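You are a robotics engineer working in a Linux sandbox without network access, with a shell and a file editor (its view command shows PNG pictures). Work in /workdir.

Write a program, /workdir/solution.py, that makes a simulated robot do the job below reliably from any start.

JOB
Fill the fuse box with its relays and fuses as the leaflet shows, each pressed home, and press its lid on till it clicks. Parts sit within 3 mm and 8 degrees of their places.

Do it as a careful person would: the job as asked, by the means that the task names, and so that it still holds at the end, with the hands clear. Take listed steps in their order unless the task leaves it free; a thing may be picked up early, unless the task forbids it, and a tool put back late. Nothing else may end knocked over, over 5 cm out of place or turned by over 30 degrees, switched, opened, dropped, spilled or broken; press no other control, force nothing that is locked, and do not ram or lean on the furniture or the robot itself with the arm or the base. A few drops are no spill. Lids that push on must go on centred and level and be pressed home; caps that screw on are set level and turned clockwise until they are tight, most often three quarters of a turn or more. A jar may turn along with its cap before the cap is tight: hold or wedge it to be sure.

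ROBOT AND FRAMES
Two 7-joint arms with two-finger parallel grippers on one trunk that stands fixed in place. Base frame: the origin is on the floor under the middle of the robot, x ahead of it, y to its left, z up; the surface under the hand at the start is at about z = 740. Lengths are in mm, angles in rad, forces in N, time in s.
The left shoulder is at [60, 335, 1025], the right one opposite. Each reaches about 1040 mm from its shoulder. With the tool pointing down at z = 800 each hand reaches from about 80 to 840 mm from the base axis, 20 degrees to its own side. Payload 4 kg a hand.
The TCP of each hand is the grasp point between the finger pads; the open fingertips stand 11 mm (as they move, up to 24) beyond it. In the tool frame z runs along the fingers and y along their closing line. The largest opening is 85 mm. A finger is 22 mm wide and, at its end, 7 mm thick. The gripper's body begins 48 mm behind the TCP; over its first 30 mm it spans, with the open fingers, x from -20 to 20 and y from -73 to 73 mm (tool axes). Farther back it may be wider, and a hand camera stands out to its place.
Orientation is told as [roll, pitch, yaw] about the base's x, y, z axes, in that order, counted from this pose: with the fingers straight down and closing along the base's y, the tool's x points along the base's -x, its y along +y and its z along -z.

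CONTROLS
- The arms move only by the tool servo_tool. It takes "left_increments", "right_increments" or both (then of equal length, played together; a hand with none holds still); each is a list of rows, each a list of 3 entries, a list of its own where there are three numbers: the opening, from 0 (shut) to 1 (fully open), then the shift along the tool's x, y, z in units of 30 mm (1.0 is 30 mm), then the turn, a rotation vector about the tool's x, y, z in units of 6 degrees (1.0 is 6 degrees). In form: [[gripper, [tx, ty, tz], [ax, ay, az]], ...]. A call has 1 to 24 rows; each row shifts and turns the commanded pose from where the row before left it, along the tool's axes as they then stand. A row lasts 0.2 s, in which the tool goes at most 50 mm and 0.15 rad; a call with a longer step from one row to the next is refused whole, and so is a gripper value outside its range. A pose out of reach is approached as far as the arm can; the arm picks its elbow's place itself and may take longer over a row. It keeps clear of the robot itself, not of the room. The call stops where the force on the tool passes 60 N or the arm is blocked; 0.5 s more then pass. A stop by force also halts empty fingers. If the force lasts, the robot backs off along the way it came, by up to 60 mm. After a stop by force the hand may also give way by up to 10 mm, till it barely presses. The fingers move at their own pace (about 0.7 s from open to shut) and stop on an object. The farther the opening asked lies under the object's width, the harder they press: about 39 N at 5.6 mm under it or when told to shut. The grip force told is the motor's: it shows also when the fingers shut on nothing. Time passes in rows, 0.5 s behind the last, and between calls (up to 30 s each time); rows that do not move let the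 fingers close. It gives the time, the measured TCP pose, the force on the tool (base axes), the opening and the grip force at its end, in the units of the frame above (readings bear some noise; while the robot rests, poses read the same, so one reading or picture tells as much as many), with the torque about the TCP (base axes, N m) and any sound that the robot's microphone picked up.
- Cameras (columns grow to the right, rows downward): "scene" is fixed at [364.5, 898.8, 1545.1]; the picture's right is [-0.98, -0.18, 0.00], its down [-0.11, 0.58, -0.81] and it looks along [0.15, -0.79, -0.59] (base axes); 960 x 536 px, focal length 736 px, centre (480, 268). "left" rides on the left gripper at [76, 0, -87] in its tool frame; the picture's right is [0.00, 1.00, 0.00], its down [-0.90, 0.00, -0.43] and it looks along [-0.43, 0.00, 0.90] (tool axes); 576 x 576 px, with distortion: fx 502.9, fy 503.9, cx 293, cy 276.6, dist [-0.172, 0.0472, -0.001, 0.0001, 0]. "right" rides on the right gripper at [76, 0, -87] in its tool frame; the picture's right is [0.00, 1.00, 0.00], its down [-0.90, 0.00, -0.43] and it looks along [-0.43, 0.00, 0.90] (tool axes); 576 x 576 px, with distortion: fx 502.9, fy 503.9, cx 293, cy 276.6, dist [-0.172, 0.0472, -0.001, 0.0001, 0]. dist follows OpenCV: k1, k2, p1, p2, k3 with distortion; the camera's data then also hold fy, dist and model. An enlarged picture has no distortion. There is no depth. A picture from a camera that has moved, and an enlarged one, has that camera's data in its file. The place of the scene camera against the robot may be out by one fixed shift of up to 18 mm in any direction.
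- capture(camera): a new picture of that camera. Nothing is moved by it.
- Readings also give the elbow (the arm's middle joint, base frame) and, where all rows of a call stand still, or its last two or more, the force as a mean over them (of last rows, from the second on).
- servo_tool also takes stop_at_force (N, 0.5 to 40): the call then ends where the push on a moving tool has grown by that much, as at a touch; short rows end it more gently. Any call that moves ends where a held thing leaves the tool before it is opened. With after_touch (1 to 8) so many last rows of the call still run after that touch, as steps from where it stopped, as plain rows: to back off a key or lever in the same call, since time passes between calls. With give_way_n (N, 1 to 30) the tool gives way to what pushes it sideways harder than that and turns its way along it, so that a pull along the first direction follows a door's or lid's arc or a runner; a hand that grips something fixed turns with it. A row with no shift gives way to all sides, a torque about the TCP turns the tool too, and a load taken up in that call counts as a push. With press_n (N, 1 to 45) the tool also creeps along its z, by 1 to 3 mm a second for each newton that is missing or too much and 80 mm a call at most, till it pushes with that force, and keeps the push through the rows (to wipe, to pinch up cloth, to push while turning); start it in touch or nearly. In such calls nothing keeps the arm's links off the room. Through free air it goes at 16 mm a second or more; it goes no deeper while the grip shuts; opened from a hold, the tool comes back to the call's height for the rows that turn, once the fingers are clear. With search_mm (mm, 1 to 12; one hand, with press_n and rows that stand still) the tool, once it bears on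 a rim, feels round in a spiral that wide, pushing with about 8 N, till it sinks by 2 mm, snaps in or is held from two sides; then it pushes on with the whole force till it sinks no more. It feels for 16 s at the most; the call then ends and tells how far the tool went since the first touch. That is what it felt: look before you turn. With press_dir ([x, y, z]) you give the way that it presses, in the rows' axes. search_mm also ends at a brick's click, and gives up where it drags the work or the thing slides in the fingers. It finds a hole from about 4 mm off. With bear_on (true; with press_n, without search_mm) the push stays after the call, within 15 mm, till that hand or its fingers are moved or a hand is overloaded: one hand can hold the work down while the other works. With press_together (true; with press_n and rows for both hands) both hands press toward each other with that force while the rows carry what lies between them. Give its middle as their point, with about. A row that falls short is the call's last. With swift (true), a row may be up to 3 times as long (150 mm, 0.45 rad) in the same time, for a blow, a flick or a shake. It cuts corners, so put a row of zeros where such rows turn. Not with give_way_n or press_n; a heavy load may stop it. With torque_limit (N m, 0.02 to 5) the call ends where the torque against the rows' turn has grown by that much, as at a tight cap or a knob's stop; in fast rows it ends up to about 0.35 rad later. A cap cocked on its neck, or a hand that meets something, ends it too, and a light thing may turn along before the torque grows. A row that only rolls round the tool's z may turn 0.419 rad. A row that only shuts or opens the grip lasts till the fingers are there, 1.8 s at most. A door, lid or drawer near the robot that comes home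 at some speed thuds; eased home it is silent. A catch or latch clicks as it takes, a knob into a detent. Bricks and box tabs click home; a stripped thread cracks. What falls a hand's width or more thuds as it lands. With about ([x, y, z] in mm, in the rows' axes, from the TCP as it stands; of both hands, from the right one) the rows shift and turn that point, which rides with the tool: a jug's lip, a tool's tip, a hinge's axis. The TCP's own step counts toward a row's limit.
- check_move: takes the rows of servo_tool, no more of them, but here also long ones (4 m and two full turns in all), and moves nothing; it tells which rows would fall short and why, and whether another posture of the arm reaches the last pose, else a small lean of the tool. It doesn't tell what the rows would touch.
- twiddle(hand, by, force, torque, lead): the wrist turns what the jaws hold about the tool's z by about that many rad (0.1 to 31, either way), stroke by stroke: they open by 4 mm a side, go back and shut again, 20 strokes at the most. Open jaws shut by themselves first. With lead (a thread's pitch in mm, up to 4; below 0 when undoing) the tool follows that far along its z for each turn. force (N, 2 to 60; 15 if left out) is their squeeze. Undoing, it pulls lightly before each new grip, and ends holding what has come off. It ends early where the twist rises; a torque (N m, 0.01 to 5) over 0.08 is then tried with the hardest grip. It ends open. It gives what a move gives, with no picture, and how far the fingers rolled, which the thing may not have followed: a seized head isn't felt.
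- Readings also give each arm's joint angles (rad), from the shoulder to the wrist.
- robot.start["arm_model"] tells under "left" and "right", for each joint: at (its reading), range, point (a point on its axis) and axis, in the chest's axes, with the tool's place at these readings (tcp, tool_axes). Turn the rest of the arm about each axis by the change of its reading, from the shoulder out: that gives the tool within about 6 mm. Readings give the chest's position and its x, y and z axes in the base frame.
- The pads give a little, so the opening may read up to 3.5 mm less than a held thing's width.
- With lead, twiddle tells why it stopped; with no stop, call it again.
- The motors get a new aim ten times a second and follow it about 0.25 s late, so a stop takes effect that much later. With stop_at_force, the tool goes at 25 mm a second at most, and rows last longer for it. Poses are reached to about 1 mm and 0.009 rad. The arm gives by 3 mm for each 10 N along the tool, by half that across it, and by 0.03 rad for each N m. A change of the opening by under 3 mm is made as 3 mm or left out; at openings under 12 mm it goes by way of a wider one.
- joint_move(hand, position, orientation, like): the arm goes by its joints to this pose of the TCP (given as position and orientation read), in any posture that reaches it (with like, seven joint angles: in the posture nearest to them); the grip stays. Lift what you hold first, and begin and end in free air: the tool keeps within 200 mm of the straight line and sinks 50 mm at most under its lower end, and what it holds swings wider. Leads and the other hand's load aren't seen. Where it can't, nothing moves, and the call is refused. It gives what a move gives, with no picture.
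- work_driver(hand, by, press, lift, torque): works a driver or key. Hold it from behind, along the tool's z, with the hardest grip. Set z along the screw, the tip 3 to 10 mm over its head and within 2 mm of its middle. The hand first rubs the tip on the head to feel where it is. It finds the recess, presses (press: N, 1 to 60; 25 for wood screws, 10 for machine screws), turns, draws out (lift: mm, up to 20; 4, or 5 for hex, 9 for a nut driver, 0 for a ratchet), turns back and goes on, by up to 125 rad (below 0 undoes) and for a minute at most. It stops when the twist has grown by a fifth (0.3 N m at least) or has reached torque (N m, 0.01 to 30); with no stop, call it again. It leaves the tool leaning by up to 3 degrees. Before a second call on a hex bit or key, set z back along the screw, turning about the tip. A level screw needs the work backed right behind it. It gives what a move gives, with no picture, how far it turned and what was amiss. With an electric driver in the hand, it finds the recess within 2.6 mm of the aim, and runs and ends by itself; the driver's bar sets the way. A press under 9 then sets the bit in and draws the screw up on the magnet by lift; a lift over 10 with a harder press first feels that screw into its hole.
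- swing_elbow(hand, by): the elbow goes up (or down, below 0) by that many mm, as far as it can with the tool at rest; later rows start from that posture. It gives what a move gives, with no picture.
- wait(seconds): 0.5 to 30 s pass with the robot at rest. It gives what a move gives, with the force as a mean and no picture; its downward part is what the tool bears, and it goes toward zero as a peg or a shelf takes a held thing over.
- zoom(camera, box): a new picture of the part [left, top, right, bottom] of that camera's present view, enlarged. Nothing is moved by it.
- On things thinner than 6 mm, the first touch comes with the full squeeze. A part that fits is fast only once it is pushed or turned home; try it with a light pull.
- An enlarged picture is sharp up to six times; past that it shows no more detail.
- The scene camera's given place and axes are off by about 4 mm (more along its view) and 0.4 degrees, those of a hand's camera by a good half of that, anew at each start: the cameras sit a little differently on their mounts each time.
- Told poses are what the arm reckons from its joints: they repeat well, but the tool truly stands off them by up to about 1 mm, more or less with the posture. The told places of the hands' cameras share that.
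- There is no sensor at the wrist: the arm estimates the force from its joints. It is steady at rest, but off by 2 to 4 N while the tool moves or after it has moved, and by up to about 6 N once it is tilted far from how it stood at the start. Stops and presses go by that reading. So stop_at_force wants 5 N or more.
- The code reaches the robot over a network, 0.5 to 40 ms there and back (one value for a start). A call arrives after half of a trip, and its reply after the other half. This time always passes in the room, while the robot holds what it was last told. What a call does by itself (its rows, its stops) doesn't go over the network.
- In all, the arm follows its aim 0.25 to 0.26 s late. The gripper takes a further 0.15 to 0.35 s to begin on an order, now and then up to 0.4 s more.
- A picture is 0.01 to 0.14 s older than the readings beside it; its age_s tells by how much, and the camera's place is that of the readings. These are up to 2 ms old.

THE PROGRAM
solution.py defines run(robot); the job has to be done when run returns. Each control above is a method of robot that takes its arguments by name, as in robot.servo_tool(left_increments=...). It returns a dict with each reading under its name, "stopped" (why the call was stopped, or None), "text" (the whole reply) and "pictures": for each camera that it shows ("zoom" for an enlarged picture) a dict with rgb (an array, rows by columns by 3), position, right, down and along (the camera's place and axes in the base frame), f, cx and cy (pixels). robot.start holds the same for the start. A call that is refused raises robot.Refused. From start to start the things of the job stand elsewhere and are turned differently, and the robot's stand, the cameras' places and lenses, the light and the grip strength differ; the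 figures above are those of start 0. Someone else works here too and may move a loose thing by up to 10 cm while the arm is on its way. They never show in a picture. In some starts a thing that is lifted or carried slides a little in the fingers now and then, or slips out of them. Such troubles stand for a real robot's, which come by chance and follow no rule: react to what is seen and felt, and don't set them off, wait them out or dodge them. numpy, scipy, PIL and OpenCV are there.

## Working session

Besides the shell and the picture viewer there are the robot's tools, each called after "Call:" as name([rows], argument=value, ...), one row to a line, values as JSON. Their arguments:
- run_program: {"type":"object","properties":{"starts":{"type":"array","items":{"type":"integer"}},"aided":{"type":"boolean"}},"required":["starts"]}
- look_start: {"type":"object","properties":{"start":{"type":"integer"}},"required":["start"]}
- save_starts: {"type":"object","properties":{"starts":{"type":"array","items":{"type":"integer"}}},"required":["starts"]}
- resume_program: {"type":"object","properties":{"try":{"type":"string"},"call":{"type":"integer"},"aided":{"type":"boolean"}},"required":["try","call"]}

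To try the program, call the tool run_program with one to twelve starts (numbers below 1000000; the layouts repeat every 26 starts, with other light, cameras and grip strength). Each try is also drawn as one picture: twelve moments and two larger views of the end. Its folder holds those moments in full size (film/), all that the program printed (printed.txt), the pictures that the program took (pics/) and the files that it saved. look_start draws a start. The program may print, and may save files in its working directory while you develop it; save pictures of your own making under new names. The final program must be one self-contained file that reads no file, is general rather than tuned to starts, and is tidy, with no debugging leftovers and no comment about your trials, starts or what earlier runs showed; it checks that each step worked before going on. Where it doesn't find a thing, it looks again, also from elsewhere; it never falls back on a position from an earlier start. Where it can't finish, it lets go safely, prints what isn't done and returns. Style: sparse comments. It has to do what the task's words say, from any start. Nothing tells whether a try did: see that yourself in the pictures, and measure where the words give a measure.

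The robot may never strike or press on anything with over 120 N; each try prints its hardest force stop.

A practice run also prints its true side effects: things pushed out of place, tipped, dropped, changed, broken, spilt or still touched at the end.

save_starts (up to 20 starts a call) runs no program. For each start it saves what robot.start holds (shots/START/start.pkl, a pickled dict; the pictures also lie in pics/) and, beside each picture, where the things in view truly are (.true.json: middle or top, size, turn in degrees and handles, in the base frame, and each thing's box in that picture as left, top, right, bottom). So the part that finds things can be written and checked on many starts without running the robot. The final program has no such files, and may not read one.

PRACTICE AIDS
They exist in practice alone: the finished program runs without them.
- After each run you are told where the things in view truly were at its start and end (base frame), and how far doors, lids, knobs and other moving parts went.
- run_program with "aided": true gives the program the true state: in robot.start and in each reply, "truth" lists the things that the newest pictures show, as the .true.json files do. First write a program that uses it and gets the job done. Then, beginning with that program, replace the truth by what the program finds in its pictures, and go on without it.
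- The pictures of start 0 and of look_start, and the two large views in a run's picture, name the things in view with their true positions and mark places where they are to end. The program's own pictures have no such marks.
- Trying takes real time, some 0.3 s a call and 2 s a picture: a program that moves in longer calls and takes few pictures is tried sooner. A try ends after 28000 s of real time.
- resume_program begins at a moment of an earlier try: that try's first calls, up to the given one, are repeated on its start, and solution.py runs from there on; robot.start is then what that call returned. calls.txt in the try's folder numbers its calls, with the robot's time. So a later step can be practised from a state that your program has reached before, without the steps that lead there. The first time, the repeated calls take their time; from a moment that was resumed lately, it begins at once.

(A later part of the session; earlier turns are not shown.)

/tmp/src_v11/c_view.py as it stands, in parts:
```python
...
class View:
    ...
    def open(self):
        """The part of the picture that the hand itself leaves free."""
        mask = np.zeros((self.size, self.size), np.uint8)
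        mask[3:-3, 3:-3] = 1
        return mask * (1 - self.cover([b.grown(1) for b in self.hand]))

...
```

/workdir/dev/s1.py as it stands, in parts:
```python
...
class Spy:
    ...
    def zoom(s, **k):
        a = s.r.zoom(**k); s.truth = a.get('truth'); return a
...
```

View /tmp/m.png

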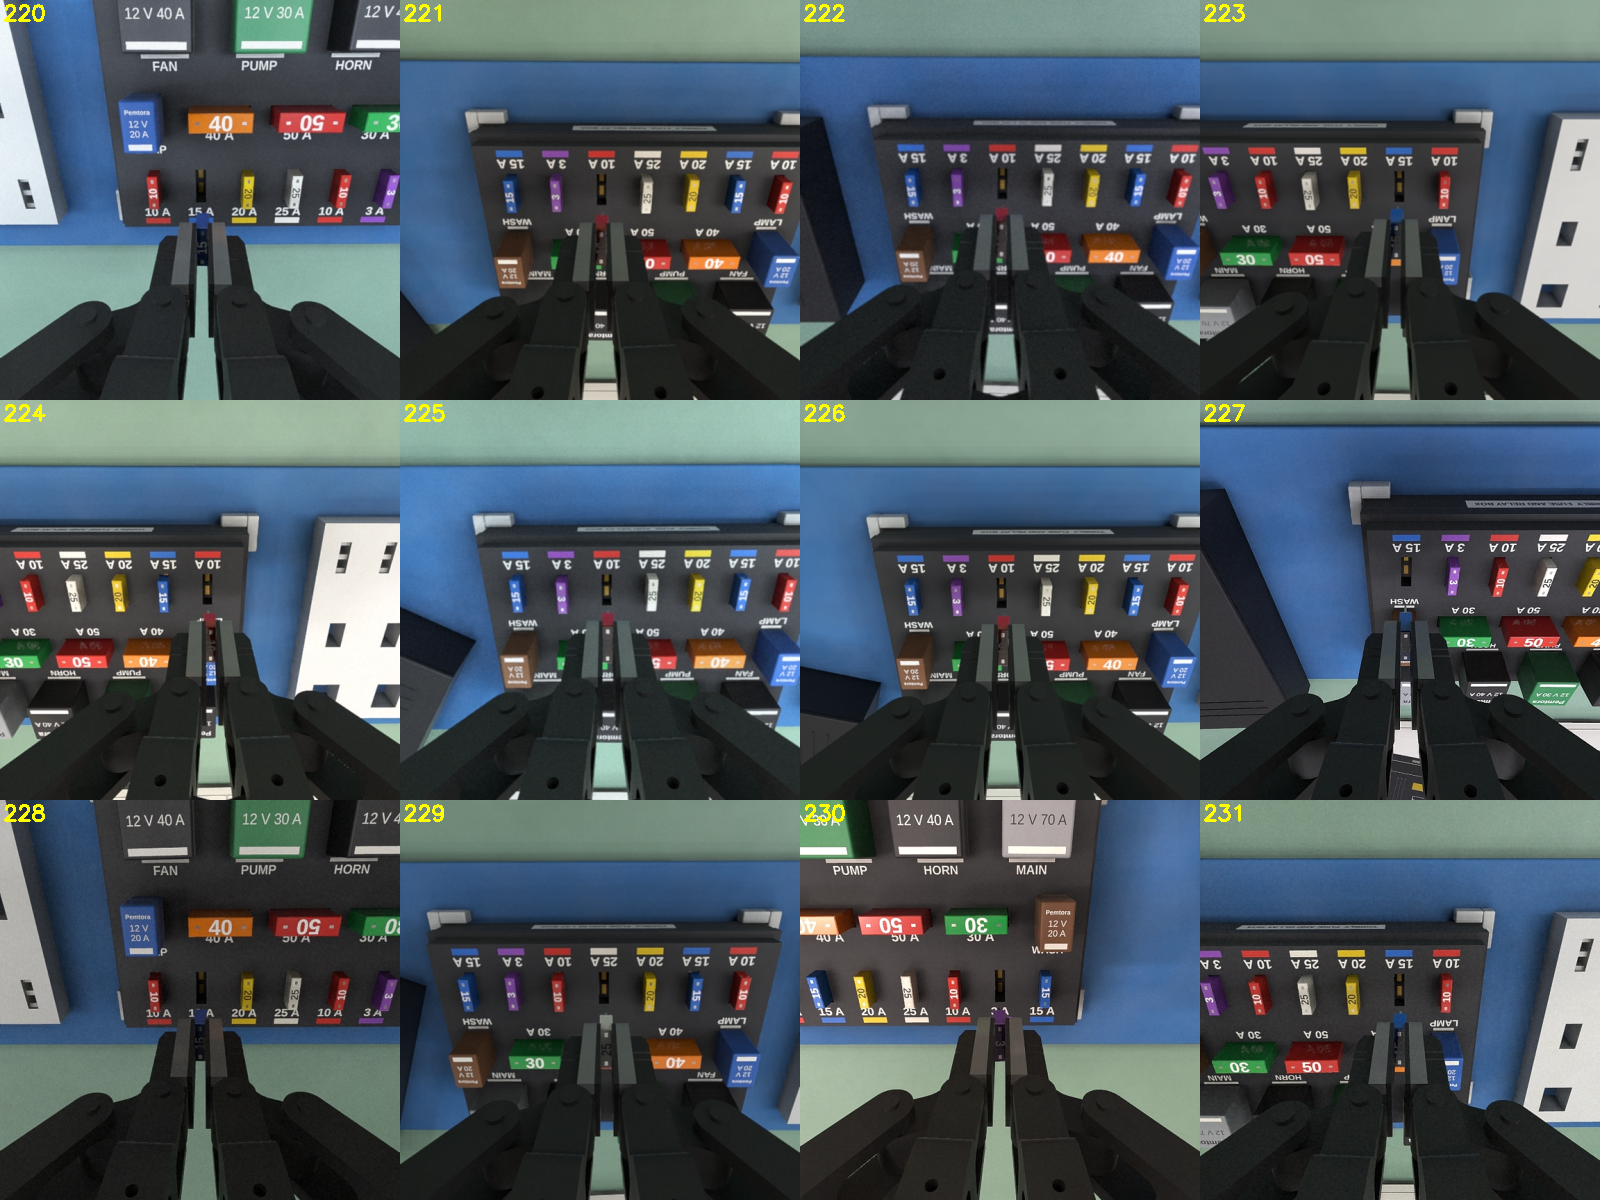

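View /tmp/m2.png

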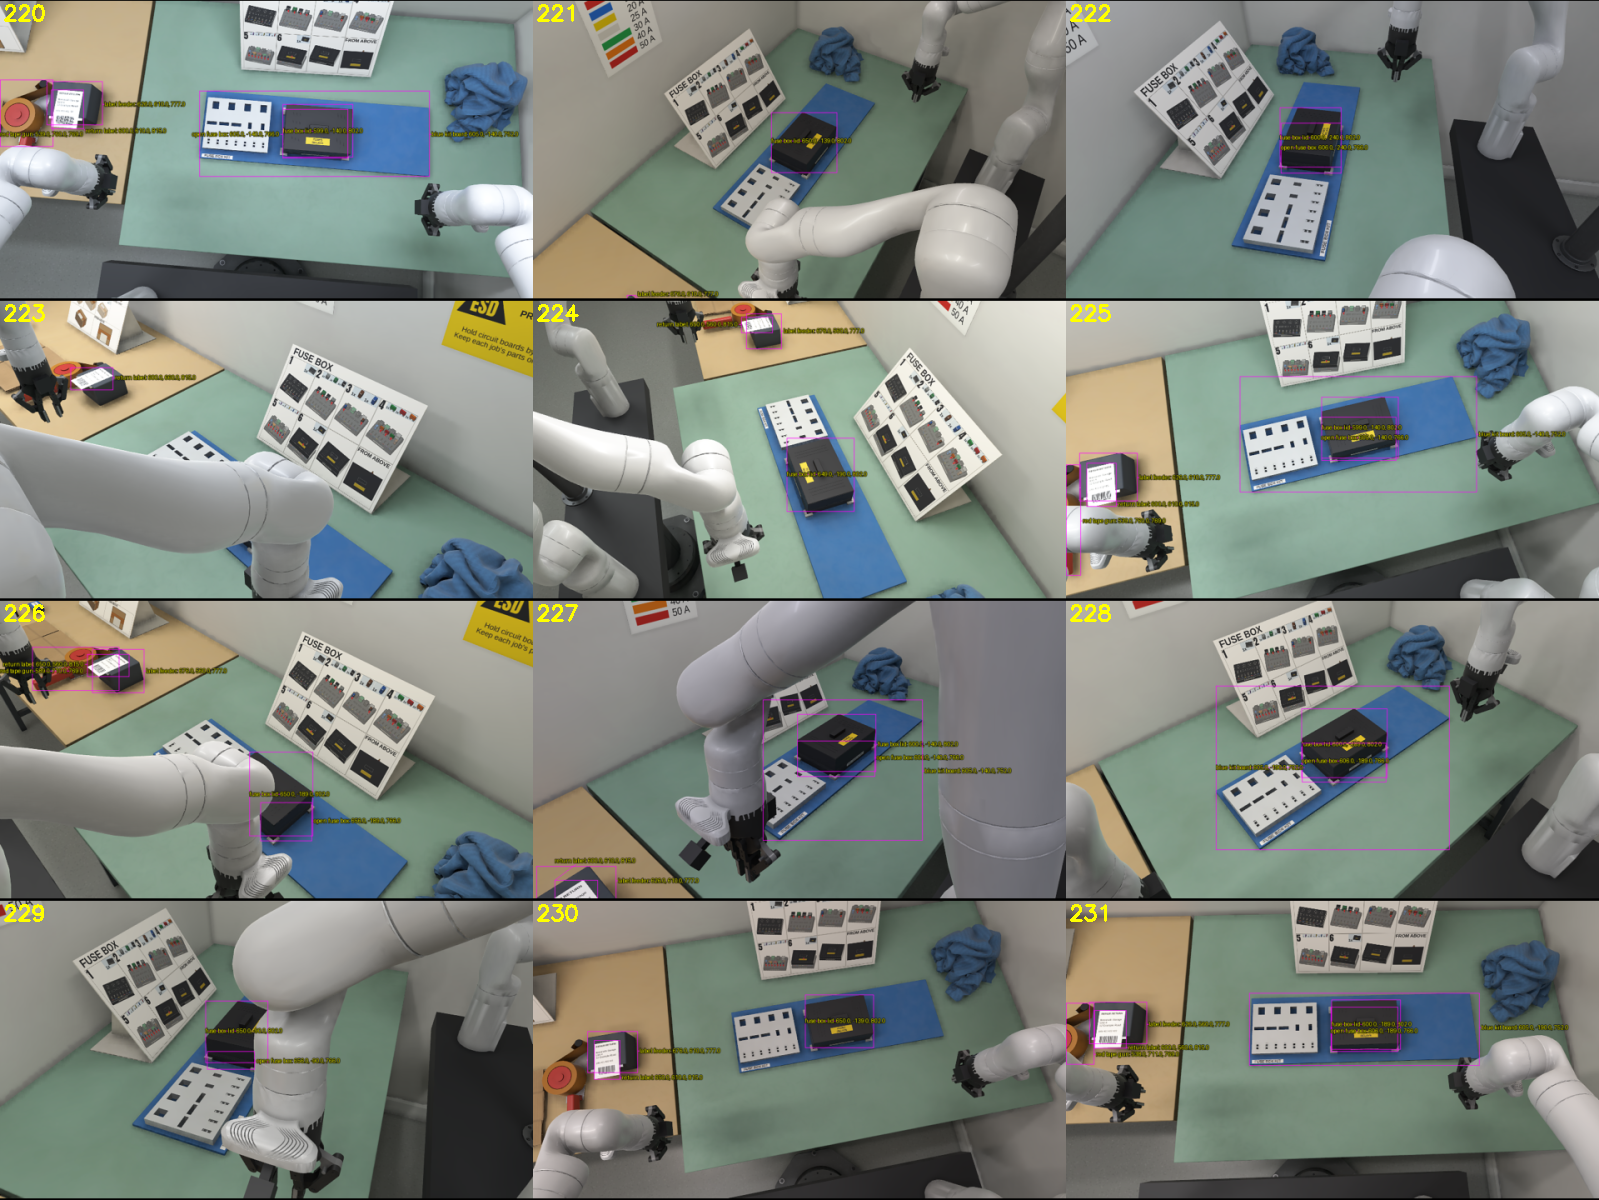

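Call:
run_program(starts=[232,233,234,235,236,237,238,239,240,241,242,243])

```text
start 232: the program ran to its end; ended at 1628 s after 781 calls; force stops 0; side effects: none; picture: runs/059_start232/film.png
truly, at the start (base frame, mm): black cube relay middle [752.0, -105.0, 754.0], turned -147.0 degrees; green cube relay middle [663.0, 78.0, 772.0], turned -90.0 degrees; black cube relay middle [712.0, -292.0, 762.0], turned -1.0 degrees; grey cube relay middle [695.0, 139.0, 756.0], turned 115.0 degrees; blue slim relay middle [695.0, -380.0, 756.0], turned 104.0 degrees; brown slim relay middle [731.0, -176.0, 748.0], turned 54.0 degrees; large orange fuse middle [503.0, -62.0, 752.0], turned -117.0 degrees; large red fuse middle [492.0, -5.0, 751.0], turned -2.0 degrees; large green fuse middle [439.0, -160.0, 744.0], turned -25.0 degrees; small red fuse middle [498.0, 53.0, 751.0], turned -166.0 degrees; small blue fuse middle [484.0, 94.0, 743.0], turned 176.0 degrees; small yellow fuse middle [576.0, 128.0, 743.0], turned 100.0 degrees; small white fuse middle [469.0, -78.0, 743.0], turned 45.0 degrees; small red fuse middle [563.0, -112.0, 751.0], turned -128.0 degrees; small purple fuse middle [453.0, -14.0, 743.0], turned 180.0 degrees; small blue fuse middle [509.0, -135.0, 751.0], turned -25.0 degrees
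truly, at the end (base frame, mm): black cube relay middle [642.0, -174.0, 791.0], turned -90.0 degrees; green cube relay middle [643.0, -217.0, 791.0], turned -90.0 degrees; grey cube relay middle [642.0, -306.0, 792.0], turned -90.0 degrees; large red fuse middle [599.0, -239.0, 784.0], turned 90.0 degrees; small red fuse middle [560.0, -265.0, 784.0], turned -90.0 degrees; small blue fuse middle [561.0, -190.0, 784.0], turned 90.0 degrees; small yellow fuse middle [560.0, -215.0, 784.0], turned -90.0 degrees; small purple fuse middle [561.0, -290.0, 784.0], turned 90.0 degrees; fuse box lid middle [599.0, -240.0, 802.0], turned -90.0 degrees; return label middle [600.0, 510.0, 815.0], turned -90.0 degrees; label feeder middle [626.0, 510.0, 777.0], turned -90.0 degrees; open fuse box middle [605.0, -240.0, 766.0], turned -90.0 degrees; red tape gun middle [538.0, 661.0, 769.0], turned 0.0 degrees; blue kit board middle [605.0, -240.0, 752.0], turned -90.0 degrees

start 233: the program ran to its end; ended at 1728 s after 825 calls; force stops 0; side effects: none; picture: runs/059_start233/film.png
truly, at the start (base frame, mm): black cube relay middle [763.0, 0.0, 754.0], turned -72.0 degrees; green cube relay middle [708.0, 70.0, 762.0], turned 13.0 degrees; black cube relay middle [728.0, -152.0, 758.0], turned 0.0 degrees; grey cube relay middle [719.0, 120.0, 762.0], turned 5.0 degrees; blue slim relay middle [755.0, -94.0, 748.0], turned -5.0 degrees; brown slim relay middle [647.0, -63.0, 756.0], turned 0.0 degrees; large orange fuse middle [485.0, -75.0, 749.0], turned 151.0 degrees; large red fuse middle [411.0, 20.0, 744.0], turned -14.0 degrees; large green fuse middle [534.0, 178.0, 748.0], turned -9.0 degrees; small red fuse middle [508.0, 35.0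, 751.0], turned 166.0 degrees; small blue fuse middle [479.0, 90.0, 743.0], turned 148.0 degrees; small yellow fuse middle [450.0, -99.0, 743.0], turned -55.0 degrees; small white fuse middle [483.0, 180.0, 743.0], turned 113.0 degrees; small red fuse middle [475.0, 129.0, 743.0], turned 60.0 degrees; small purple fuse middle [461.0, 8.0, 743.0], turned 59.0 degrees; small blue fuse middle [575.0, -57.0, 751.0], turned 8.0 degrees
truly, at the end (base frame, mm): black cube relay middle [642.0, -211.0, 791.0], turned -89.0 degrees; green cube relay middle [642.0, -167.0, 791.0], turned -89.0 degrees; black cube relay middle [642.0, -123.0, 791.0], turned -90.0 degrees; grey cube relay middle [643.0, -255.0, 791.0], turned -90.0 degrees; brown slim relay middle [600.0, -265.0, 791.0], turned -90.0 degrees; large orange fuse middle [599.0, -149.0, 784.0], turned -90.0 degrees; large red fuse middle [599.0, -189.0, 784.0], turned -90.0 degrees; large green fuse middle [599.0, -229.0, 784.0], turned -90.0 degrees; small red fuse middle [561.0, -215.0, 784.0], turned -90.0 degrees; small blue fuse middle [561.0, -140.0, 784.0], turned 90.0 degrees; small yellow fuse middle [560.0, -165.0, 784.0], turned -90.0 degrees; small white fuse middle [560.0, -190.0, 784.0], turned -90.0 degrees; small red fuse middle [559.0, -115.0, 784.0], turned -90.0 degrees; small purple fuse middle [561.0, -240.0, 784.0], turned 90.0 degrees; small blue fuse middle [561.0, -265.0, 784.0], turned -90.0 degrees; fuse box lid middle [599.0, -189.0, 802.0], turned -90.0 degrees

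start 234: the program ran to its end; ended at 1646 s after 764 calls; force stops 0; side effects: none; picture: runs/059_start234/film.png
truly, at the start (base frame, mm): black cube relay middle [742.0, -131.0, 754.0], turned 63.0 degrees; green cube relay middle [737.0, 131.0, 754.0], turned -18.0 degrees; black cube relay middle [717.0, -45.0, 762.0], turned 9.0 degrees; grey cube relay middle [663.0, 78.0, 772.0], turned -90.0 degrees; blue slim relay middle [738.0, -226.0, 748.0], turned 87.0 degrees; brown slim relay middle [711.0, 21.0, 756.0], turned 9.0 degrees; large orange fuse middle [604.0, 58.0, 765.0], turned -90.0 degrees; large red fuse middle [496.0, 154.0, 752.0], turned 34.0 degrees; large green fuse middle [600.0, 177.0, 749.0], turned 114.0 degrees; small red fuse middle [590.0, -59.0, 751.0], turned -79.0 degrees; small blue fuse middle [506.0, 93.0, 751.0], turned -137.0 degrees; small yellow fuse middle [519.0, -58.0, 751.0], turned -31.0 degrees; small white fuse middle [541.0, 187.0, 743.0], turned 141.0 degrees; small red fuse middle [482.0, -138.0, 743.0], turned -96.0 degrees; small purple fuse middle [450.0, -9.0, 743.0], turned 81.0 degrees; small blue fuse middle [486.0, -112.0, 746.0], turned 140.0 degrees
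truly, at the end (base frame, mm): black cube relay middle [642.0, -124.0, 791.0], turned -90.0 degrees; green cube relay middle [642.0, -168.0, 791.0], turned -90.0 degrees; black cube relay middle [642.0, -212.0, 791.0], turned -90.0 degrees; grey cube relay middle [642.0, -256.0, 791.0], turned -90.0 degrees; brown slim relay middle [599.0, -266.0, 791.0], turned -90.0 degrees; large orange fuse middle [599.0, -149.0, 784.0], turned 90.0 degrees; large red fuse middle [599.0, -189.0, 784.0], turned -90.0 degrees; large green fuse middle [599.0, -229.0, 784.0], turned -90.0 degrees; small red fuse middle [561.0, -215.0, 784.0], turned 90.0 degrees; small blue fuse middle [561.0, -265.0, 784.0], turned 90.0 degrees; small yellow fuse middle [561.0, -165.0, 784.0], turned -90.0 degrees; small white fuse middle [560.0, -190.0, 784.0], turned 90.0 degrees; small purple fuse middle [560.0, -240.0, 784.0], turned 90.0 degrees; fuse box lid middle [599.0, -190.0, 802.0], turned -90.0 degrees; label feeder middle [626.0, 560.0, 777.0], turned -90.0 degrees; open fuse box middle [605.0, -190.0, 766.0], turned -90.0 degrees

start 235: the program ran to its end; ended at 1658 s after 805 calls; force stops 0; side effects: none; picture: runs/059_start235/film.png
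truly, at the start (base frame, mm): black cube relay middle [796.0, 13.0, 754.0], turned 1.0 degrees; green cube relay middle [784.0, 221.0, 756.0], turned 11.0 degrees; black cube relay middle [796.0, 98.0, 754.0], turned -167.0 degrees; grey cube relay middle [780.0, 269.0, 758.0], turned 13.0 degrees; blue slim relay middle [758.0, -48.0, 756.0], turned 24.0 degrees; brown slim relay middle [655.0, 116.0, 772.0], turned -90.0 degrees; large orange fuse middle [538.0, 211.0, 750.0], turned 140.0 degrees; large red fuse middle [679.0, 291.0, 744.0], turned 48.0 degrees; large green fuse middle [654.0, 196.0, 765.0], turned -90.0 degrees; small red fuse middle [556.0, 163.0, 751.0], turned 26.0 degrees; small blue fuse middle [496.0, 185.0, 743.0], turned -130.0 degrees; small yellow fuse middle [525.0, -10.0, 743.0], turned -166.0 degrees; small white fuse middle [513.0, 123.0, 743.0], turned 34.0 degrees; small red fuse middle [646.0, 40.0, 751.0], turned 79.0 degrees; small purple fuse middle [633.0, 280.0, 743.0], turned 163.0 degrees; small blue fuse middle [528.0, 146.0, 743.0], turned -161.0 degrees
truly, at the end (base frame, mm): green cube relay middle [692.0, -68.0, 791.0], turned -91.0 degrees; black cube relay middle [692.0, -24.0, 791.0], turned -90.0 degrees; grey cube relay middle [692.0, -156.0, 791.0], turned -90.0 degrees; blue slim relay middle [650.0, -14.0, 791.0], turned -90.0 degrees; large orange fuse middle [649.0, -49.0, 784.0], turned -90.0 degrees; large red fuse middle [649.0, -89.0, 784.0], turned 90.0 degrees; large green fuse middle [649.0, -130.0, 784.0], turned 90.0 degrees; small red fuse middle [610.0, -115.0, 784.0], turned -90.0 degrees; small blue fuse middle [611.0, -40.0, 784.0], turned 90.0 degrees; small white fuse middle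 [610.0, -90.0, 784.0], turned -90.0 degrees; small red fuse middle [611.0, -15.0, 784.0], turned 90.0 degrees; small purple fuse middle [610.0, -140.0, 784.0], turned -90.0 degrees; small blue fuse middle [610.0, -165.0, 784.0], turned 90.0 degrees; fuse box lid middle [649.0, -90.0, 802.0], turned -90.0 degrees; return label middle [650.0, 660.0, 815.0], turned -90.0 degrees; label feeder middle [676.0, 660.0, 777.0], turned -90.0 degrees

start 236: the program ran to its end; ended at 2304 s after 1118 calls; force stops 0; side effects: none; picture: runs/059_start236/film.png
truly, at the start (base frame, mm): black cube relay middle [739.0, -122.0, 754.0], turned 39.0 degrees; green cube relay middle [705.0, 192.0, 762.0], turned 7.0 degrees; black cube relay middle [746.0, -9.0, 754.0], turned -169.0 degrees; grey cube relay middle [711.0, 93.0, 762.0], turned -8.0 degrees; blue slim relay middle [697.0, -6.0, 756.0], turned 29.0 degrees; brown slim relay middle [631.0, -17.0, 756.0], turned -176.0 degrees; large orange fuse middle [518.0, -14.0, 752.0], turned 140.0 degrees; large red fuse middle [468.0, 265.0, 744.0], turned 99.0 degrees; large green fuse middle [502.0, 75.0, 752.0], turned 107.0 degrees; small red fuse middle [482.0, -34.0, 743.0], turned -57.0 degrees; small blue fuse middle [459.0, 210.0, 743.0], turned -33.0 degrees; small yellow fuse middle [457.0, 154.0, 743.0], turned -107.0 degrees; small white fuse middle [481.0, 115.0, 743.0], turned 129.0 degrees; small red fuse middle [471.0, 29.0, 743.0], turned -2.0 degrees; small purple fuse middle [588.0, 19.0, 768.0], turned -77.0 degrees; small blue fuse middle [504.0, 163.0, 751.0], turned -166.0 degrees
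truly, at the end (base frame, mm): green cube relay middle [636.0, -105.0, 791.0], turned -89.0 degrees; black cube relay middle [637.0, -149.0, 791.0], turned -89.0 degrees; grey cube relay middle [637.0, -193.0, 791.0], turned -90.0 degrees; blue slim relay middle [593.0, -51.0, 791.0], turned -89.0 degrees; brown slim relay middle [594.0, -203.0, 791.0], turned -89.0 degrees; large orange fuse middle [593.0, -87.0, 784.0], turned 91.0 degrees; large red fuse middle [593.0, -127.0, 784.0], turned -89.0 degrees; large green fuse middle [594.0, -168.0, 784.0], turned 91.0 degrees; small red fuse middle [553.0, -53.0, 784.0], turned 91.0 degrees; small blue fuse middle [554.0, -78.0, 784.0], turned 91.0 degrees; small yellow fuse middle [554.0, -103.0, 784.0], turned -89.0 degrees; small white fuse middle [555.0, -128.0, 784.0], turned -89.0 degrees; small red fuse middle [554.0, -153.0, 784.0], turned 91.0 degrees; small purple fuse middle [585.0, 32.0, 768.0], turned -74.0 degrees; small blue fuse middle [555.0, -203.0, 784.0], turned 91.0 degrees; fuse box lid middle [617.0, -381.0, 775.0], turned 17.0 degrees
Not done: purple small fuse, black lid

start 237: the program ran to its end; ended at 1664 s after 769 calls; force stops 0; side effects: none; picture: runs/059_start237/film.png
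truly, at the start (base frame, mm): black cube relay middle [734.0, -151.0, 754.0], turned -111.0 degrees; green cube relay middle [735.0, 111.0, 758.0], turned 32.0 degrees; black cube relay middle [760.0, -96.0, 754.0], turned 97.0 degrees; grey cube relay middle [663.0, 78.0, 772.0], turned -90.0 degrees; blue slim relay middle [722.0, 14.0, 754.0], turned 0.0 degrees; brown slim relay middle [710.0, -94.0, 756.0], turned -19.0 degrees; large orange fuse middle [477.0, -87.0, 747.0], turned 122.0 degrees; large red fuse middle [358.0, 93.0, 744.0], turned 160.0 degrees; large green fuse middle [604.0, 96.0, 765.0], turned -90.0 degrees; small red fuse middle [600.0, 190.0, 743.0], turned 38.0 degrees; small blue fuse middle [507.0, 145.0, 751.0], turned 179.0 degrees; small yellow fuse middle [480.0, 76.0, 743.0], turned -158.0 degrees; small white fuse middle [454.0, 80.0, 743.0], turned 121.0 degrees; small red fuse middle [545.0, -70.0, 751.0], turned -139.0 degrees; small purple fuse middle [480.0, 106.0, 743.0], turned 75.0 degrees; small blue fuse middle [447.0, 8.0, 743.0], turned -4.0 degrees
truly, at the end (base frame, mm): black cube relay middle [642.0, -124.0, 791.0], turned -90.0 degrees; green cube relay middle [642.0, -168.0, 791.0], turned -91.0 degrees; black cube relay middle [642.0, -212.0, 791.0], turned -90.0 degrees; grey cube relay middle [643.0, -256.0, 791.0], turned -90.0 degrees; blue slim relay middle [599.0, -114.0, 791.0], turned -90.0 degrees; brown slim relay middle [600.0, -266.0, 791.0], turned -90.0 degrees; large orange fuse middle [599.0, -149.0, 784.0], turned -90.0 degrees; large green fuse middle [599.0, -229.0, 784.0], turned -90.0 degrees; small red fuse middle [559.0, -115.0, 784.0], turned 90.0 degrees; small blue fuse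 middle [560.0, -265.0, 784.0], turned 90.0 degrees; small yellow fuse middle [560.0, -165.0, 784.0], turned 90.0 degrees; small white fuse middle [561.0, -190.0, 784.0], turned 90.0 degrees; small red fuse middle [560.0, -215.0, 784.0], turned -90.0 degrees; small purple fuse middle [560.0, -240.0, 784.0], turned 90.0 degrees; small blue fuse middle [560.0, -140.0, 784.0], turned 90.0 degrees; fuse box lid middle [599.0, -190.0, 802.0], turned -90.0 degrees

start 238: the program ran to its end; ended at 3102 s after 1441 calls; force stops 2, the hardest at 60 N; side effects: none; picture: runs/059_start238/film.png
truly, at the start (base frame, mm): black cube relay middle [737.0, -45.0, 754.0], turned 143.0 degrees; green cube relay middle [708.0, 45.0, 762.0], turned -9.0 degrees; black cube relay middle [744.0, -128.0, 758.0], turned 95.0 degrees; grey cube relay middle [667.0, 187.0, 756.0], turned 101.0 degrees; blue slim relay middle [704.0, -23.0, 756.0], turned 29.0 degrees; brown slim relay middle [645.0, -63.0, 756.0], turned -173.0 degrees; large orange fuse middle [502.0, 144.0, 752.0], turned -154.0 degrees; large red fuse middle [500.0, -14.0, 752.0], turned 15.0 degrees; large green fuse middle [446.0, -122.0, 744.0], turned 128.0 degrees; small red fuse middle [603.0, 57.0, 757.0], turned -3.0 degrees; small blue fuse middle [454.0, 127.0, 743.0], turned -80.0 degrees; small yellow fuse middle [511.0, -56.0, 751.0], turned -143.0 degrees; small white fuse middle [497.0, 87.0, 751.0], turned 35.0 degrees; small red fuse middle [451.0, 30.0, 743.0], turned -9.0 degrees; small purple fuse middle [486.0, 19.0, 749.0], turned 174.0 degrees; small blue fuse middle [517.0, 183.0, 743.0], turned 48.0 degrees
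truly, at the end (base frame, mm): black cube relay middle [570.0, -43.0, 808.0], turned -57.0 degrees; green cube relay middle [595.0, -79.0, 805.0], turned -58.0 degrees; grey cube relay middle [645.0, -151.0, 799.0], turned -56.0 degrees; blue slim relay middle [529.0, -60.0, 807.0], turned -55.0 degrees; large orange fuse middle [549.0, -88.0, 797.0], turned -55.0 degrees; small red fuse middle [501.0, -86.0, 802.0], turned 120.0 degrees; small blue fuse middle [584.0, -205.0, 787.0], turned 125.0 degrees; small yellow fuse middle [526.0, -123.0, 794.0], turned 125.0 degrees; small white fuse middle [540.0, -144.0, 793.0], turned 125.0 degrees; small red fuse middle [534.0, -67.0, 751.0], turned -29.0 degrees; small purple fuse middle [570.0, -184.0, 789.0], turned -55.0 degrees; small blue fuse middle [511.0, -103.0, 796.0], turned 125.0 degrees; fuse box lid middle [643.0, -453.0, 775.0], turned -73.0 degrees; return label middle [600.0, 560.0, 815.0], turned -90.0 degrees; label feeder middle [626.0, 560.0, 777.0], turned -90.0 degrees; open fuse box middle [577.0, -116.0, 777.0], turned -55.0 degrees
Not done: red small fuse, black lid

start 239: the program ran to its end; ended at 1860 s after 898 calls; force stops 0; side effects: none; picture: runs/059_start239/film.png
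truly, at the start (base frame, mm): black cube relay middle [781.0, -154.0, 758.0], turned -2.0 degrees; green cube relay middle [701.0, 206.0, 758.0], turned 146.0 degrees; black cube relay middle [803.0, -57.0, 754.0], turned 31.0 degrees; grey cube relay middle [754.0, 113.0, 762.0], turned 12.0 degrees; blue slim relay middle [678.0, -65.0, 756.0], turned -104.0 degrees; brown slim relay middle [655.0, 16.0, 772.0], turned -90.0 degrees; large orange fuse middle [437.0, 76.0, 744.0], turned -89.0 degrees; large red fuse middle [552.0, 36.0, 752.0], turned 3.0 degrees; large green fuse middle [583.0, -68.0, 752.0], turned 102.0 degrees; small red fuse middle [499.0, -53.0, 743.0], turned -1.0 degrees; small blue fuse middle [595.0, 181.0, 743.0], turned 31.0 degrees; small yellow fuse middle [564.0, -9.0, 751.0], turned -14.0 degrees; small white fuse middle [551.0, 155.0, 751.0], turned 157.0 degrees; small red fuse middle [688.0, 177.0, 743.0], turned -136.0 degrees; small purple fuse middle [620.0, 186.0, 743.0], turned -152.0 degrees; small blue fuse middle [503.0, 23.0, 743.0], turned 148.0 degrees
truly, at the end (base frame, mm): black cube relay middle [692.0, -212.0, 791.0], turned -91.0 degrees; green cube relay middle [693.0, -167.0, 791.0], turned -91.0 degrees; grey cube relay middle [692.0, -255.0, 791.0], turned -90.0 degrees; blue slim relay middle [650.0, -113.0, 791.0], turned -90.0 degrees; brown slim relay middle [649.0, -265.0, 791.0], turned -90.0 degrees; large orange fuse middle [650.0, -149.0, 784.0], turned -90.0 degrees; large red fuse middle [649.0, -189.0, 784.0], turned 90.0 degrees; large green fuse middle [649.0, -229.0, 784.0], turned -90.0 degrees; small red fuse middle [611.0, -114.0, 784.0], turned 90.0 degrees; small blue fuse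 middle [611.0, -264.0, 784.0], turned 90.0 degrees; small yellow fuse middle [611.0, -164.0, 784.0], turned -90.0 degrees; small white fuse middle [610.0, -189.0, 784.0], turned 90.0 degrees; small red fuse middle [611.0, -214.0, 784.0], turned 90.0 degrees; small purple fuse middle [610.0, -239.0, 784.0], turned -90.0 degrees; small blue fuse middle [611.0, -139.0, 784.0], turned 90.0 degrees; fuse box lid middle [649.0, -189.0, 802.0], turned -90.0 degrees

start 240: the program ran to its end; ended at 1935 s after 927 calls; force stops 0; side effects: none; picture: runs/059_start240/film.png
truly, at the start (base frame, mm): black cube relay middle [798.0, 80.0, 754.0], turned -148.0 degrees; green cube relay middle [792.0, 137.0, 754.0], turned -152.0 degrees; black cube relay middle [794.0, -86.0, 754.0], turned 37.0 degrees; grey cube relay middle [713.0, 128.0, 772.0], turned -90.0 degrees; blue slim relay middle [759.0, -164.0, 756.0], turned -4.0 degrees; brown slim relay middle [795.0, -27.0, 748.0], turned 39.0 degrees; large orange fuse middle [621.0, 222.0, 747.0], turned -179.0 degrees; large red fuse middle [689.0, 234.0, 744.0], turned -126.0 degrees; large green fuse middle [399.0, 123.0, 744.0], turned -11.0 degrees; small red fuse middle [535.0, 30.0, 753.0], turned 112.0 degrees; small blue fuse middle [526.0, 80.0, 743.0], turned -133.0 degrees; small yellow fuse middle [548.0, 50.0, 751.0], turned 24.0 degrees; small white fuse middle [504.0, 92.0, 743.0], turned 126.0 degrees; small red fuse middle [560.0, 130.0, 751.0], turned 143.0 degrees; small purple fuse middle [567.0, 222.0, 746.0], turned 60.0 degrees; small blue fuse middle [535.0, -32.0, 743.0], turned -82.0 degrees
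truly, at the end (base frame, mm): black cube relay middle [693.0, -161.0, 791.0], turned -91.0 degrees; green cube relay middle [693.0, -118.0, 791.0], turned -90.0 degrees; black cube relay middle [693.0, -74.0, 791.0], turned -91.0 degrees; grey cube relay middle [693.0, -206.0, 791.0], turned -90.0 degrees; large orange fuse middle [650.0, -99.0, 784.0], turned -90.0 degrees; large red fuse middle [650.0, -139.0, 784.0], turned -90.0 degrees; large green fuse middle [650.0, -179.0, 784.0], turned -90.0 degrees; small red fuse middle [611.0, -165.0, 784.0], turned -90.0 degrees; small blue fuse middle [611.0, -215.0, 784.0], turned 90.0 degrees; small yellow fuse middle [611.0, -115.0, 784.0], turned -90.0 degrees; small white fuse middle [611.0, -140.0, 784.0], turned 90.0 degrees; small red fuse middle [611.0, -65.0, 784.0], turned -90.0 degrees; small purple fuse middle [611.0, -190.0, 784.0], turned 90.0 degrees; small blue fuse middle [610.0, -90.0, 784.0], turned 90.0 degrees; fuse box lid middle [650.0, -140.0, 802.0], turned -90.0 degrees; return label middle [650.0, 610.0, 815.0], turned -90.0 degrees

start 241: the program ran to its end; ended at 2436 s after 1147 calls; force stops 0; side effects: none; picture: runs/059_start241/film.png
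truly, at the start (base frame, mm): black cube relay middle [712.0, 50.0, 762.0], turned 14.0 degrees; green cube relay middle [722.0, 171.0, 760.0], turned 0.0 degrees; black cube relay middle [748.0, -70.0, 754.0], turned 34.0 degrees; grey cube relay middle [718.0, 248.0, 762.0], turned -18.0 degrees; blue slim relay middle [707.0, -21.0, 756.0], turned 5.0 degrees; brown slim relay middle [730.0, 95.0, 748.0], turned 100.0 degrees; large orange fuse middle [495.0, 108.0, 754.0], turned -93.0 degrees; large red fuse middle [473.0, 218.0, 746.0], turned 53.0 degrees; large green fuse middle [635.0, 279.0, 747.0], turned -136.0 degrees; small red fuse middle [503.0, 242.0, 751.0], turned -99.0 degrees; small blue fuse middle [551.0, 281.0, 743.0], turned 167.0 degrees; small yellow fuse middle [479.0, -43.0, 743.0], turned -99.0 degrees; small white fuse middle [474.0, 137.0, 743.0], turned -43.0 degrees; small red fuse middle [468.0, -25.0, 743.0], turned 93.0 degrees; small purple fuse middle [590.0, 279.0, 743.0], turned -74.0 degrees; small blue fuse middle [506.0, 294.0, 743.0], turned 59.0 degrees
truly, at the end (base frame, mm): black cube relay middle [642.0, -112.0, 791.0], turned -90.0 degrees; grey cube relay middle [642.0, -156.0, 791.0], turned -90.0 degrees; brown slim relay middle [599.0, -166.0, 791.0], turned -90.0 degrees; large orange fuse middle [599.0, -49.0, 784.0], turned 90.0 degrees; large red fuse middle [599.0, -89.0, 784.0], turned 90.0 degrees; large green fuse middle [599.0, -129.0, 784.0], turned -90.0 degrees; small red fuse middle [560.0, -115.0, 784.0], turned 90.0 degrees; small blue fuse middle [560.0, -165.0, 784.0], turned 90.0 degrees; small white fuse middle [560.0, -90.0, 784.0], turned 90.0 degrees; small purple fuse middle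 [560.0, -140.0, 784.0], turned 90.0 degrees; small blue fuse middle [559.0, -40.0, 784.0], turned 90.0 degrees; fuse box lid middle [599.0, -90.0, 802.0], turned -90.0 degrees; return label middle [600.0, 660.0, 815.0], turned -90.0 degrees; label feeder middle [626.0, 660.0, 777.0], turned -90.0 degrees; open fuse box middle [605.0, -90.0, 766.0], turned -90.0 degrees

start 242: the program ran to its end; ended at 1827 s after 894 calls; force stops 0; side effects: none; picture: runs/059_start242/film.png
truly, at the start (base frame, mm): black cube relay middle [683.0, 33.0, 762.0], turned -60.0 degrees; green cube relay middle [713.0, 228.0, 772.0], turned -90.0 degrees; black cube relay middle [793.0, 130.0, 754.0], turned -132.0 degrees; grey cube relay middle [776.0, 242.0, 760.0], turned 9.0 degrees; blue slim relay middle [809.0, 63.0, 748.0], turned 84.0 degrees; brown slim relay middle [801.0, -32.0, 748.0], turned 79.0 degrees; large orange fuse middle [529.0, 43.0, 747.0], turned -23.0 degrees; large red fuse middle [595.0, 283.0, 747.0], turned -132.0 degrees; large green fuse middle [539.0, 173.0, 750.0], turned -177.0 degrees; small red fuse middle [535.0, 202.0, 746.0], turned -45.0 degrees; small blue fuse middle [511.0, 275.0, 743.0], turned -48.0 degrees; small yellow fuse middle [551.0, 238.0, 751.0], turned 174.0 degrees; small white fuse middle [539.0, -45.0, 747.0], turned -180.0 degrees; small red fuse middle [503.0, -4.0, 743.0], turned -54.0 degrees; small purple fuse middle [565.0, 115.0, 751.0], turned 93.0 degrees; small blue fuse middle [654.0, 236.0, 759.0], turned -1.0 degrees
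truly, at the end (base frame, mm): green cube relay middle [693.0, -67.0, 791.0], turned -89.0 degrees; grey cube relay middle [693.0, -155.0, 791.0], turned -90.0 degrees; blue slim relay middle [650.0, -13.0, 791.0], turned -90.0 degrees; large red fuse middle [650.0, -89.0, 784.0], turned 90.0 degrees; large green fuse middle [650.0, -130.0, 784.0], turned -90.0 degrees; small red fuse middle [611.0, -114.0, 784.0], turned -90.0 degrees; small blue fuse middle [612.0, -39.0, 784.0], turned 90.0 degrees; small yellow fuse middle [611.0, -64.0, 784.0], turned 90.0 degrees; small purple fuse middle [611.0, -139.0, 784.0], turned -90.0 degrees; small blue fuse middle [611.0, -164.0, 784.0], turned 90.0 degrees; fuse box lid middle [650.0, -89.0, 802.0], turned -90.0 degrees; return label middle [650.0, 660.0, 815.0], turned -90.0 degrees; label feeder middle [676.0, 660.0, 777.0], turned -90.0 degrees; open fuse box middle [656.0, -89.0, 766.0], turned -90.0 degrees

start 243: the program ran to its end; ended at 1802 s after 878 calls; force stops 0; side effects: none; picture: runs/059_start243/film.png
truly, at the start (base frame, mm): black cube relay middle [741.0, 98.0, 754.0], turned 16.0 degrees; green cube relay middle [730.0, 213.0, 756.0], turned 16.0 degrees; black cube relay middle [737.0, -64.0, 754.0], turned 97.0 degrees; grey cube relay middle [660.0, 278.0, 756.0], turned 87.0 degrees; blue slim relay middle [741.0, -19.0, 748.0], turned 92.0 degrees; brown slim relay middle [700.0, 123.0, 756.0], turned -86.0 degrees; large orange fuse middle [526.0, 274.0, 750.0], turned -101.0 degrees; large red fuse middle [581.0, 281.0, 748.0], turned -45.0 degrees; large green fuse middle [394.0, 70.0, 744.0], turned 36.0 degrees; small red fuse middle [449.0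, 45.0, 743.0], turned -145.0 degrees; small blue fuse middle [626.0, 281.0, 743.0], turned 61.0 degrees; small yellow fuse middle [467.0, 234.0, 743.0], turned -64.0 degrees; small white fuse middle [453.0, 267.0, 743.0], turned -39.0 degrees; small red fuse middle [504.0, 180.0, 751.0], turned -144.0 degrees; small purple fuse middle [510.0, 138.0, 751.0], turned 25.0 degrees; small blue fuse middle [466.0, 76.0, 743.0], turned -143.0 degrees
truly, at the end (base frame, mm): black cube relay middle [642.0, -24.0, 791.0], turned -89.0 degrees; green cube relay middle [642.0, -68.0, 791.0], turned -91.0 degrees; grey cube relay middle [642.0, -156.0, 791.0], turned -91.0 degrees; brown slim relay middle [599.0, -166.0, 791.0], turned -90.0 degrees; large orange fuse middle [599.0, -49.0, 784.0], turned -90.0 degrees; large red fuse middle [599.0, -89.0, 784.0], turned -90.0 degrees; small blue fuse middle [561.0, -165.0, 784.0], turned -90.0 degrees; small yellow fuse middle [560.0, -65.0, 784.0], turned -90.0 degrees; small white fuse middle [560.0, -90.0, 784.0], turned -90.0 degrees; small red fuse middle [561.0, -115.0, 784.0], turned 90.0 degrees; small purple fuse middle [560.0, -140.0, 784.0], turned -90.0 degrees; fuse box lid middle [599.0, -90.0, 802.0], turned -90.0 degrees; return label middle [600.0, 660.0, 815.0], turned -90.0 degrees; label feeder middle [626.0, 660.0, 777.0], turned -90.0 degrees; open fuse box middle [605.0, -90.0, 766.0], turned -90.0 degrees; blue t-shirt middle [758.0, -592.0, 784.0], its own corners (two of the hem, then the upper outer ends) [[750.0, -498.0, 743.0], [777.0, -602.0, 742.0], [629.0, -511.0, 752.0], [817.0, -523.0, 741.0]], the middle of its top edge [726.0, -702.0, 744.0], 12% lying open
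```

View /workdir/runs/059_start238/film.png

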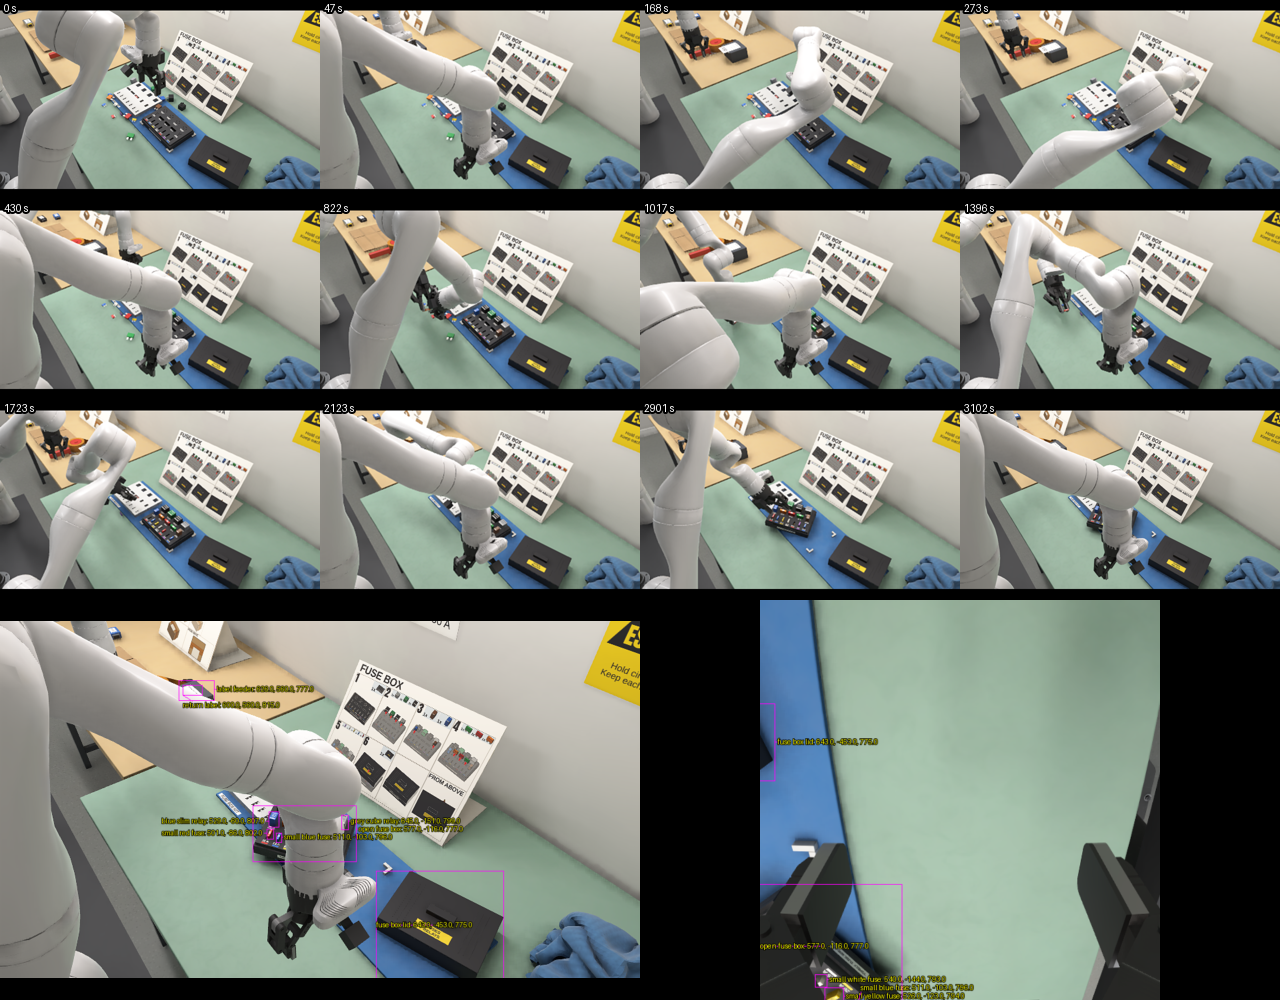

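```bash
cd /workdir; awk '{print $1,$2,$4}' runs/059_start238/calls.txt | awk '$1>640 && $1<1100 {c=($3=="zoom")?"z":($3=="servo_tool")?".":"e"; if (c=="z" && p!="z") printf "[%d]", $2; else printf "%s", c; p=c} END {print ""}' | cut -c1-2000; python - <<'E'
import cv2, numpy as np, glob, os, json
d='runs/059_start238'
fs=sorted(glob.glob(d+'/pics/*zoom.png'),key=lambda f:int(os.path.basename(f).split('_')[0]))
T=[float(l.split()[1]) for l in open(d+'/calls.txt') if 'zoom' in l]
print(len(fs),len(T))
E
```

```text
.[1403].[1407]........e.e.[1432]z.....e.e.[1455]e..[1467].[1471].[1475].[1477].[1481].[1483].[1491].[1493]........[1506]z.........[1534].[1536]..........[1562].[1565].........[1581]z........[1602].[1605].........e.[1626].[1628].........e..[1658].[1660]..........[1679].[1681]..........[1700].[1703]..........[1723].[1726]..........e.e..[1764].[1766]e..[1779].[1781]..............[1809].[1812].........e.[1836]e.[1840]..........e.[1864]z.......[1885]..[1894].[1897].[1901].[1903].[1907].[1909].[1914].[1916]........[1929].e.[1939].[1943].[1946].[1948]...[1963].[1965]..[1976].[1977]..........e..e.[2013].[2016].......e.e...[2046]z.......[2065].e.[2076].[2080].[2084].[2086].[2090].[2092]....[2112].[2115]............[2145]..[2154].[2157].[2161].[2163].[2167].[2169].[2174].[2177].e.[2186].[2188].e.[2197].[2200]........[2213]z.....[2224]..[2233].[2237].[2241].[2243].[2246].[2249]...e.[2272].[2274].........e...[2306]..[2315].[2319].[2323].
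299 299
```

```bash
cd /workdir; cat > /tmp/sh.py <<'E'
import cv2, numpy as np, glob, os, sys
d='runs/059_start238'
fs=sorted(glob.glob(d+'/pics/*zoom.png'),key=lambda f:int(os.path.basename(f).split('_')[0]))
T=[float(l.split()[1]) for l in open(d+'/calls.txt') if 'zoom' in l]
a,b=map(float,sys.argv[1:3]); ims=[]
for f,t in zip(fs,T):
    if a<=t<=b:
        im=cv2.resize(cv2.imread(f),(200,200),interpolation=cv2.INTER_AREA); cv2.putText(im,str(int(t)),(3,16),0,.55,(0,255,255),2); ims.append(im)
ims=ims[:48]; ims+=[ims[0]*0]*(-len(ims)%8)
cv2.imwrite('/tmp/m.png',np.vstack([np.hstack(ims[i:i+8]) for i in range(0,len(ims),8)]))
E
python /tmp/sh.py 1860 2310
```

```text
(no output)
```

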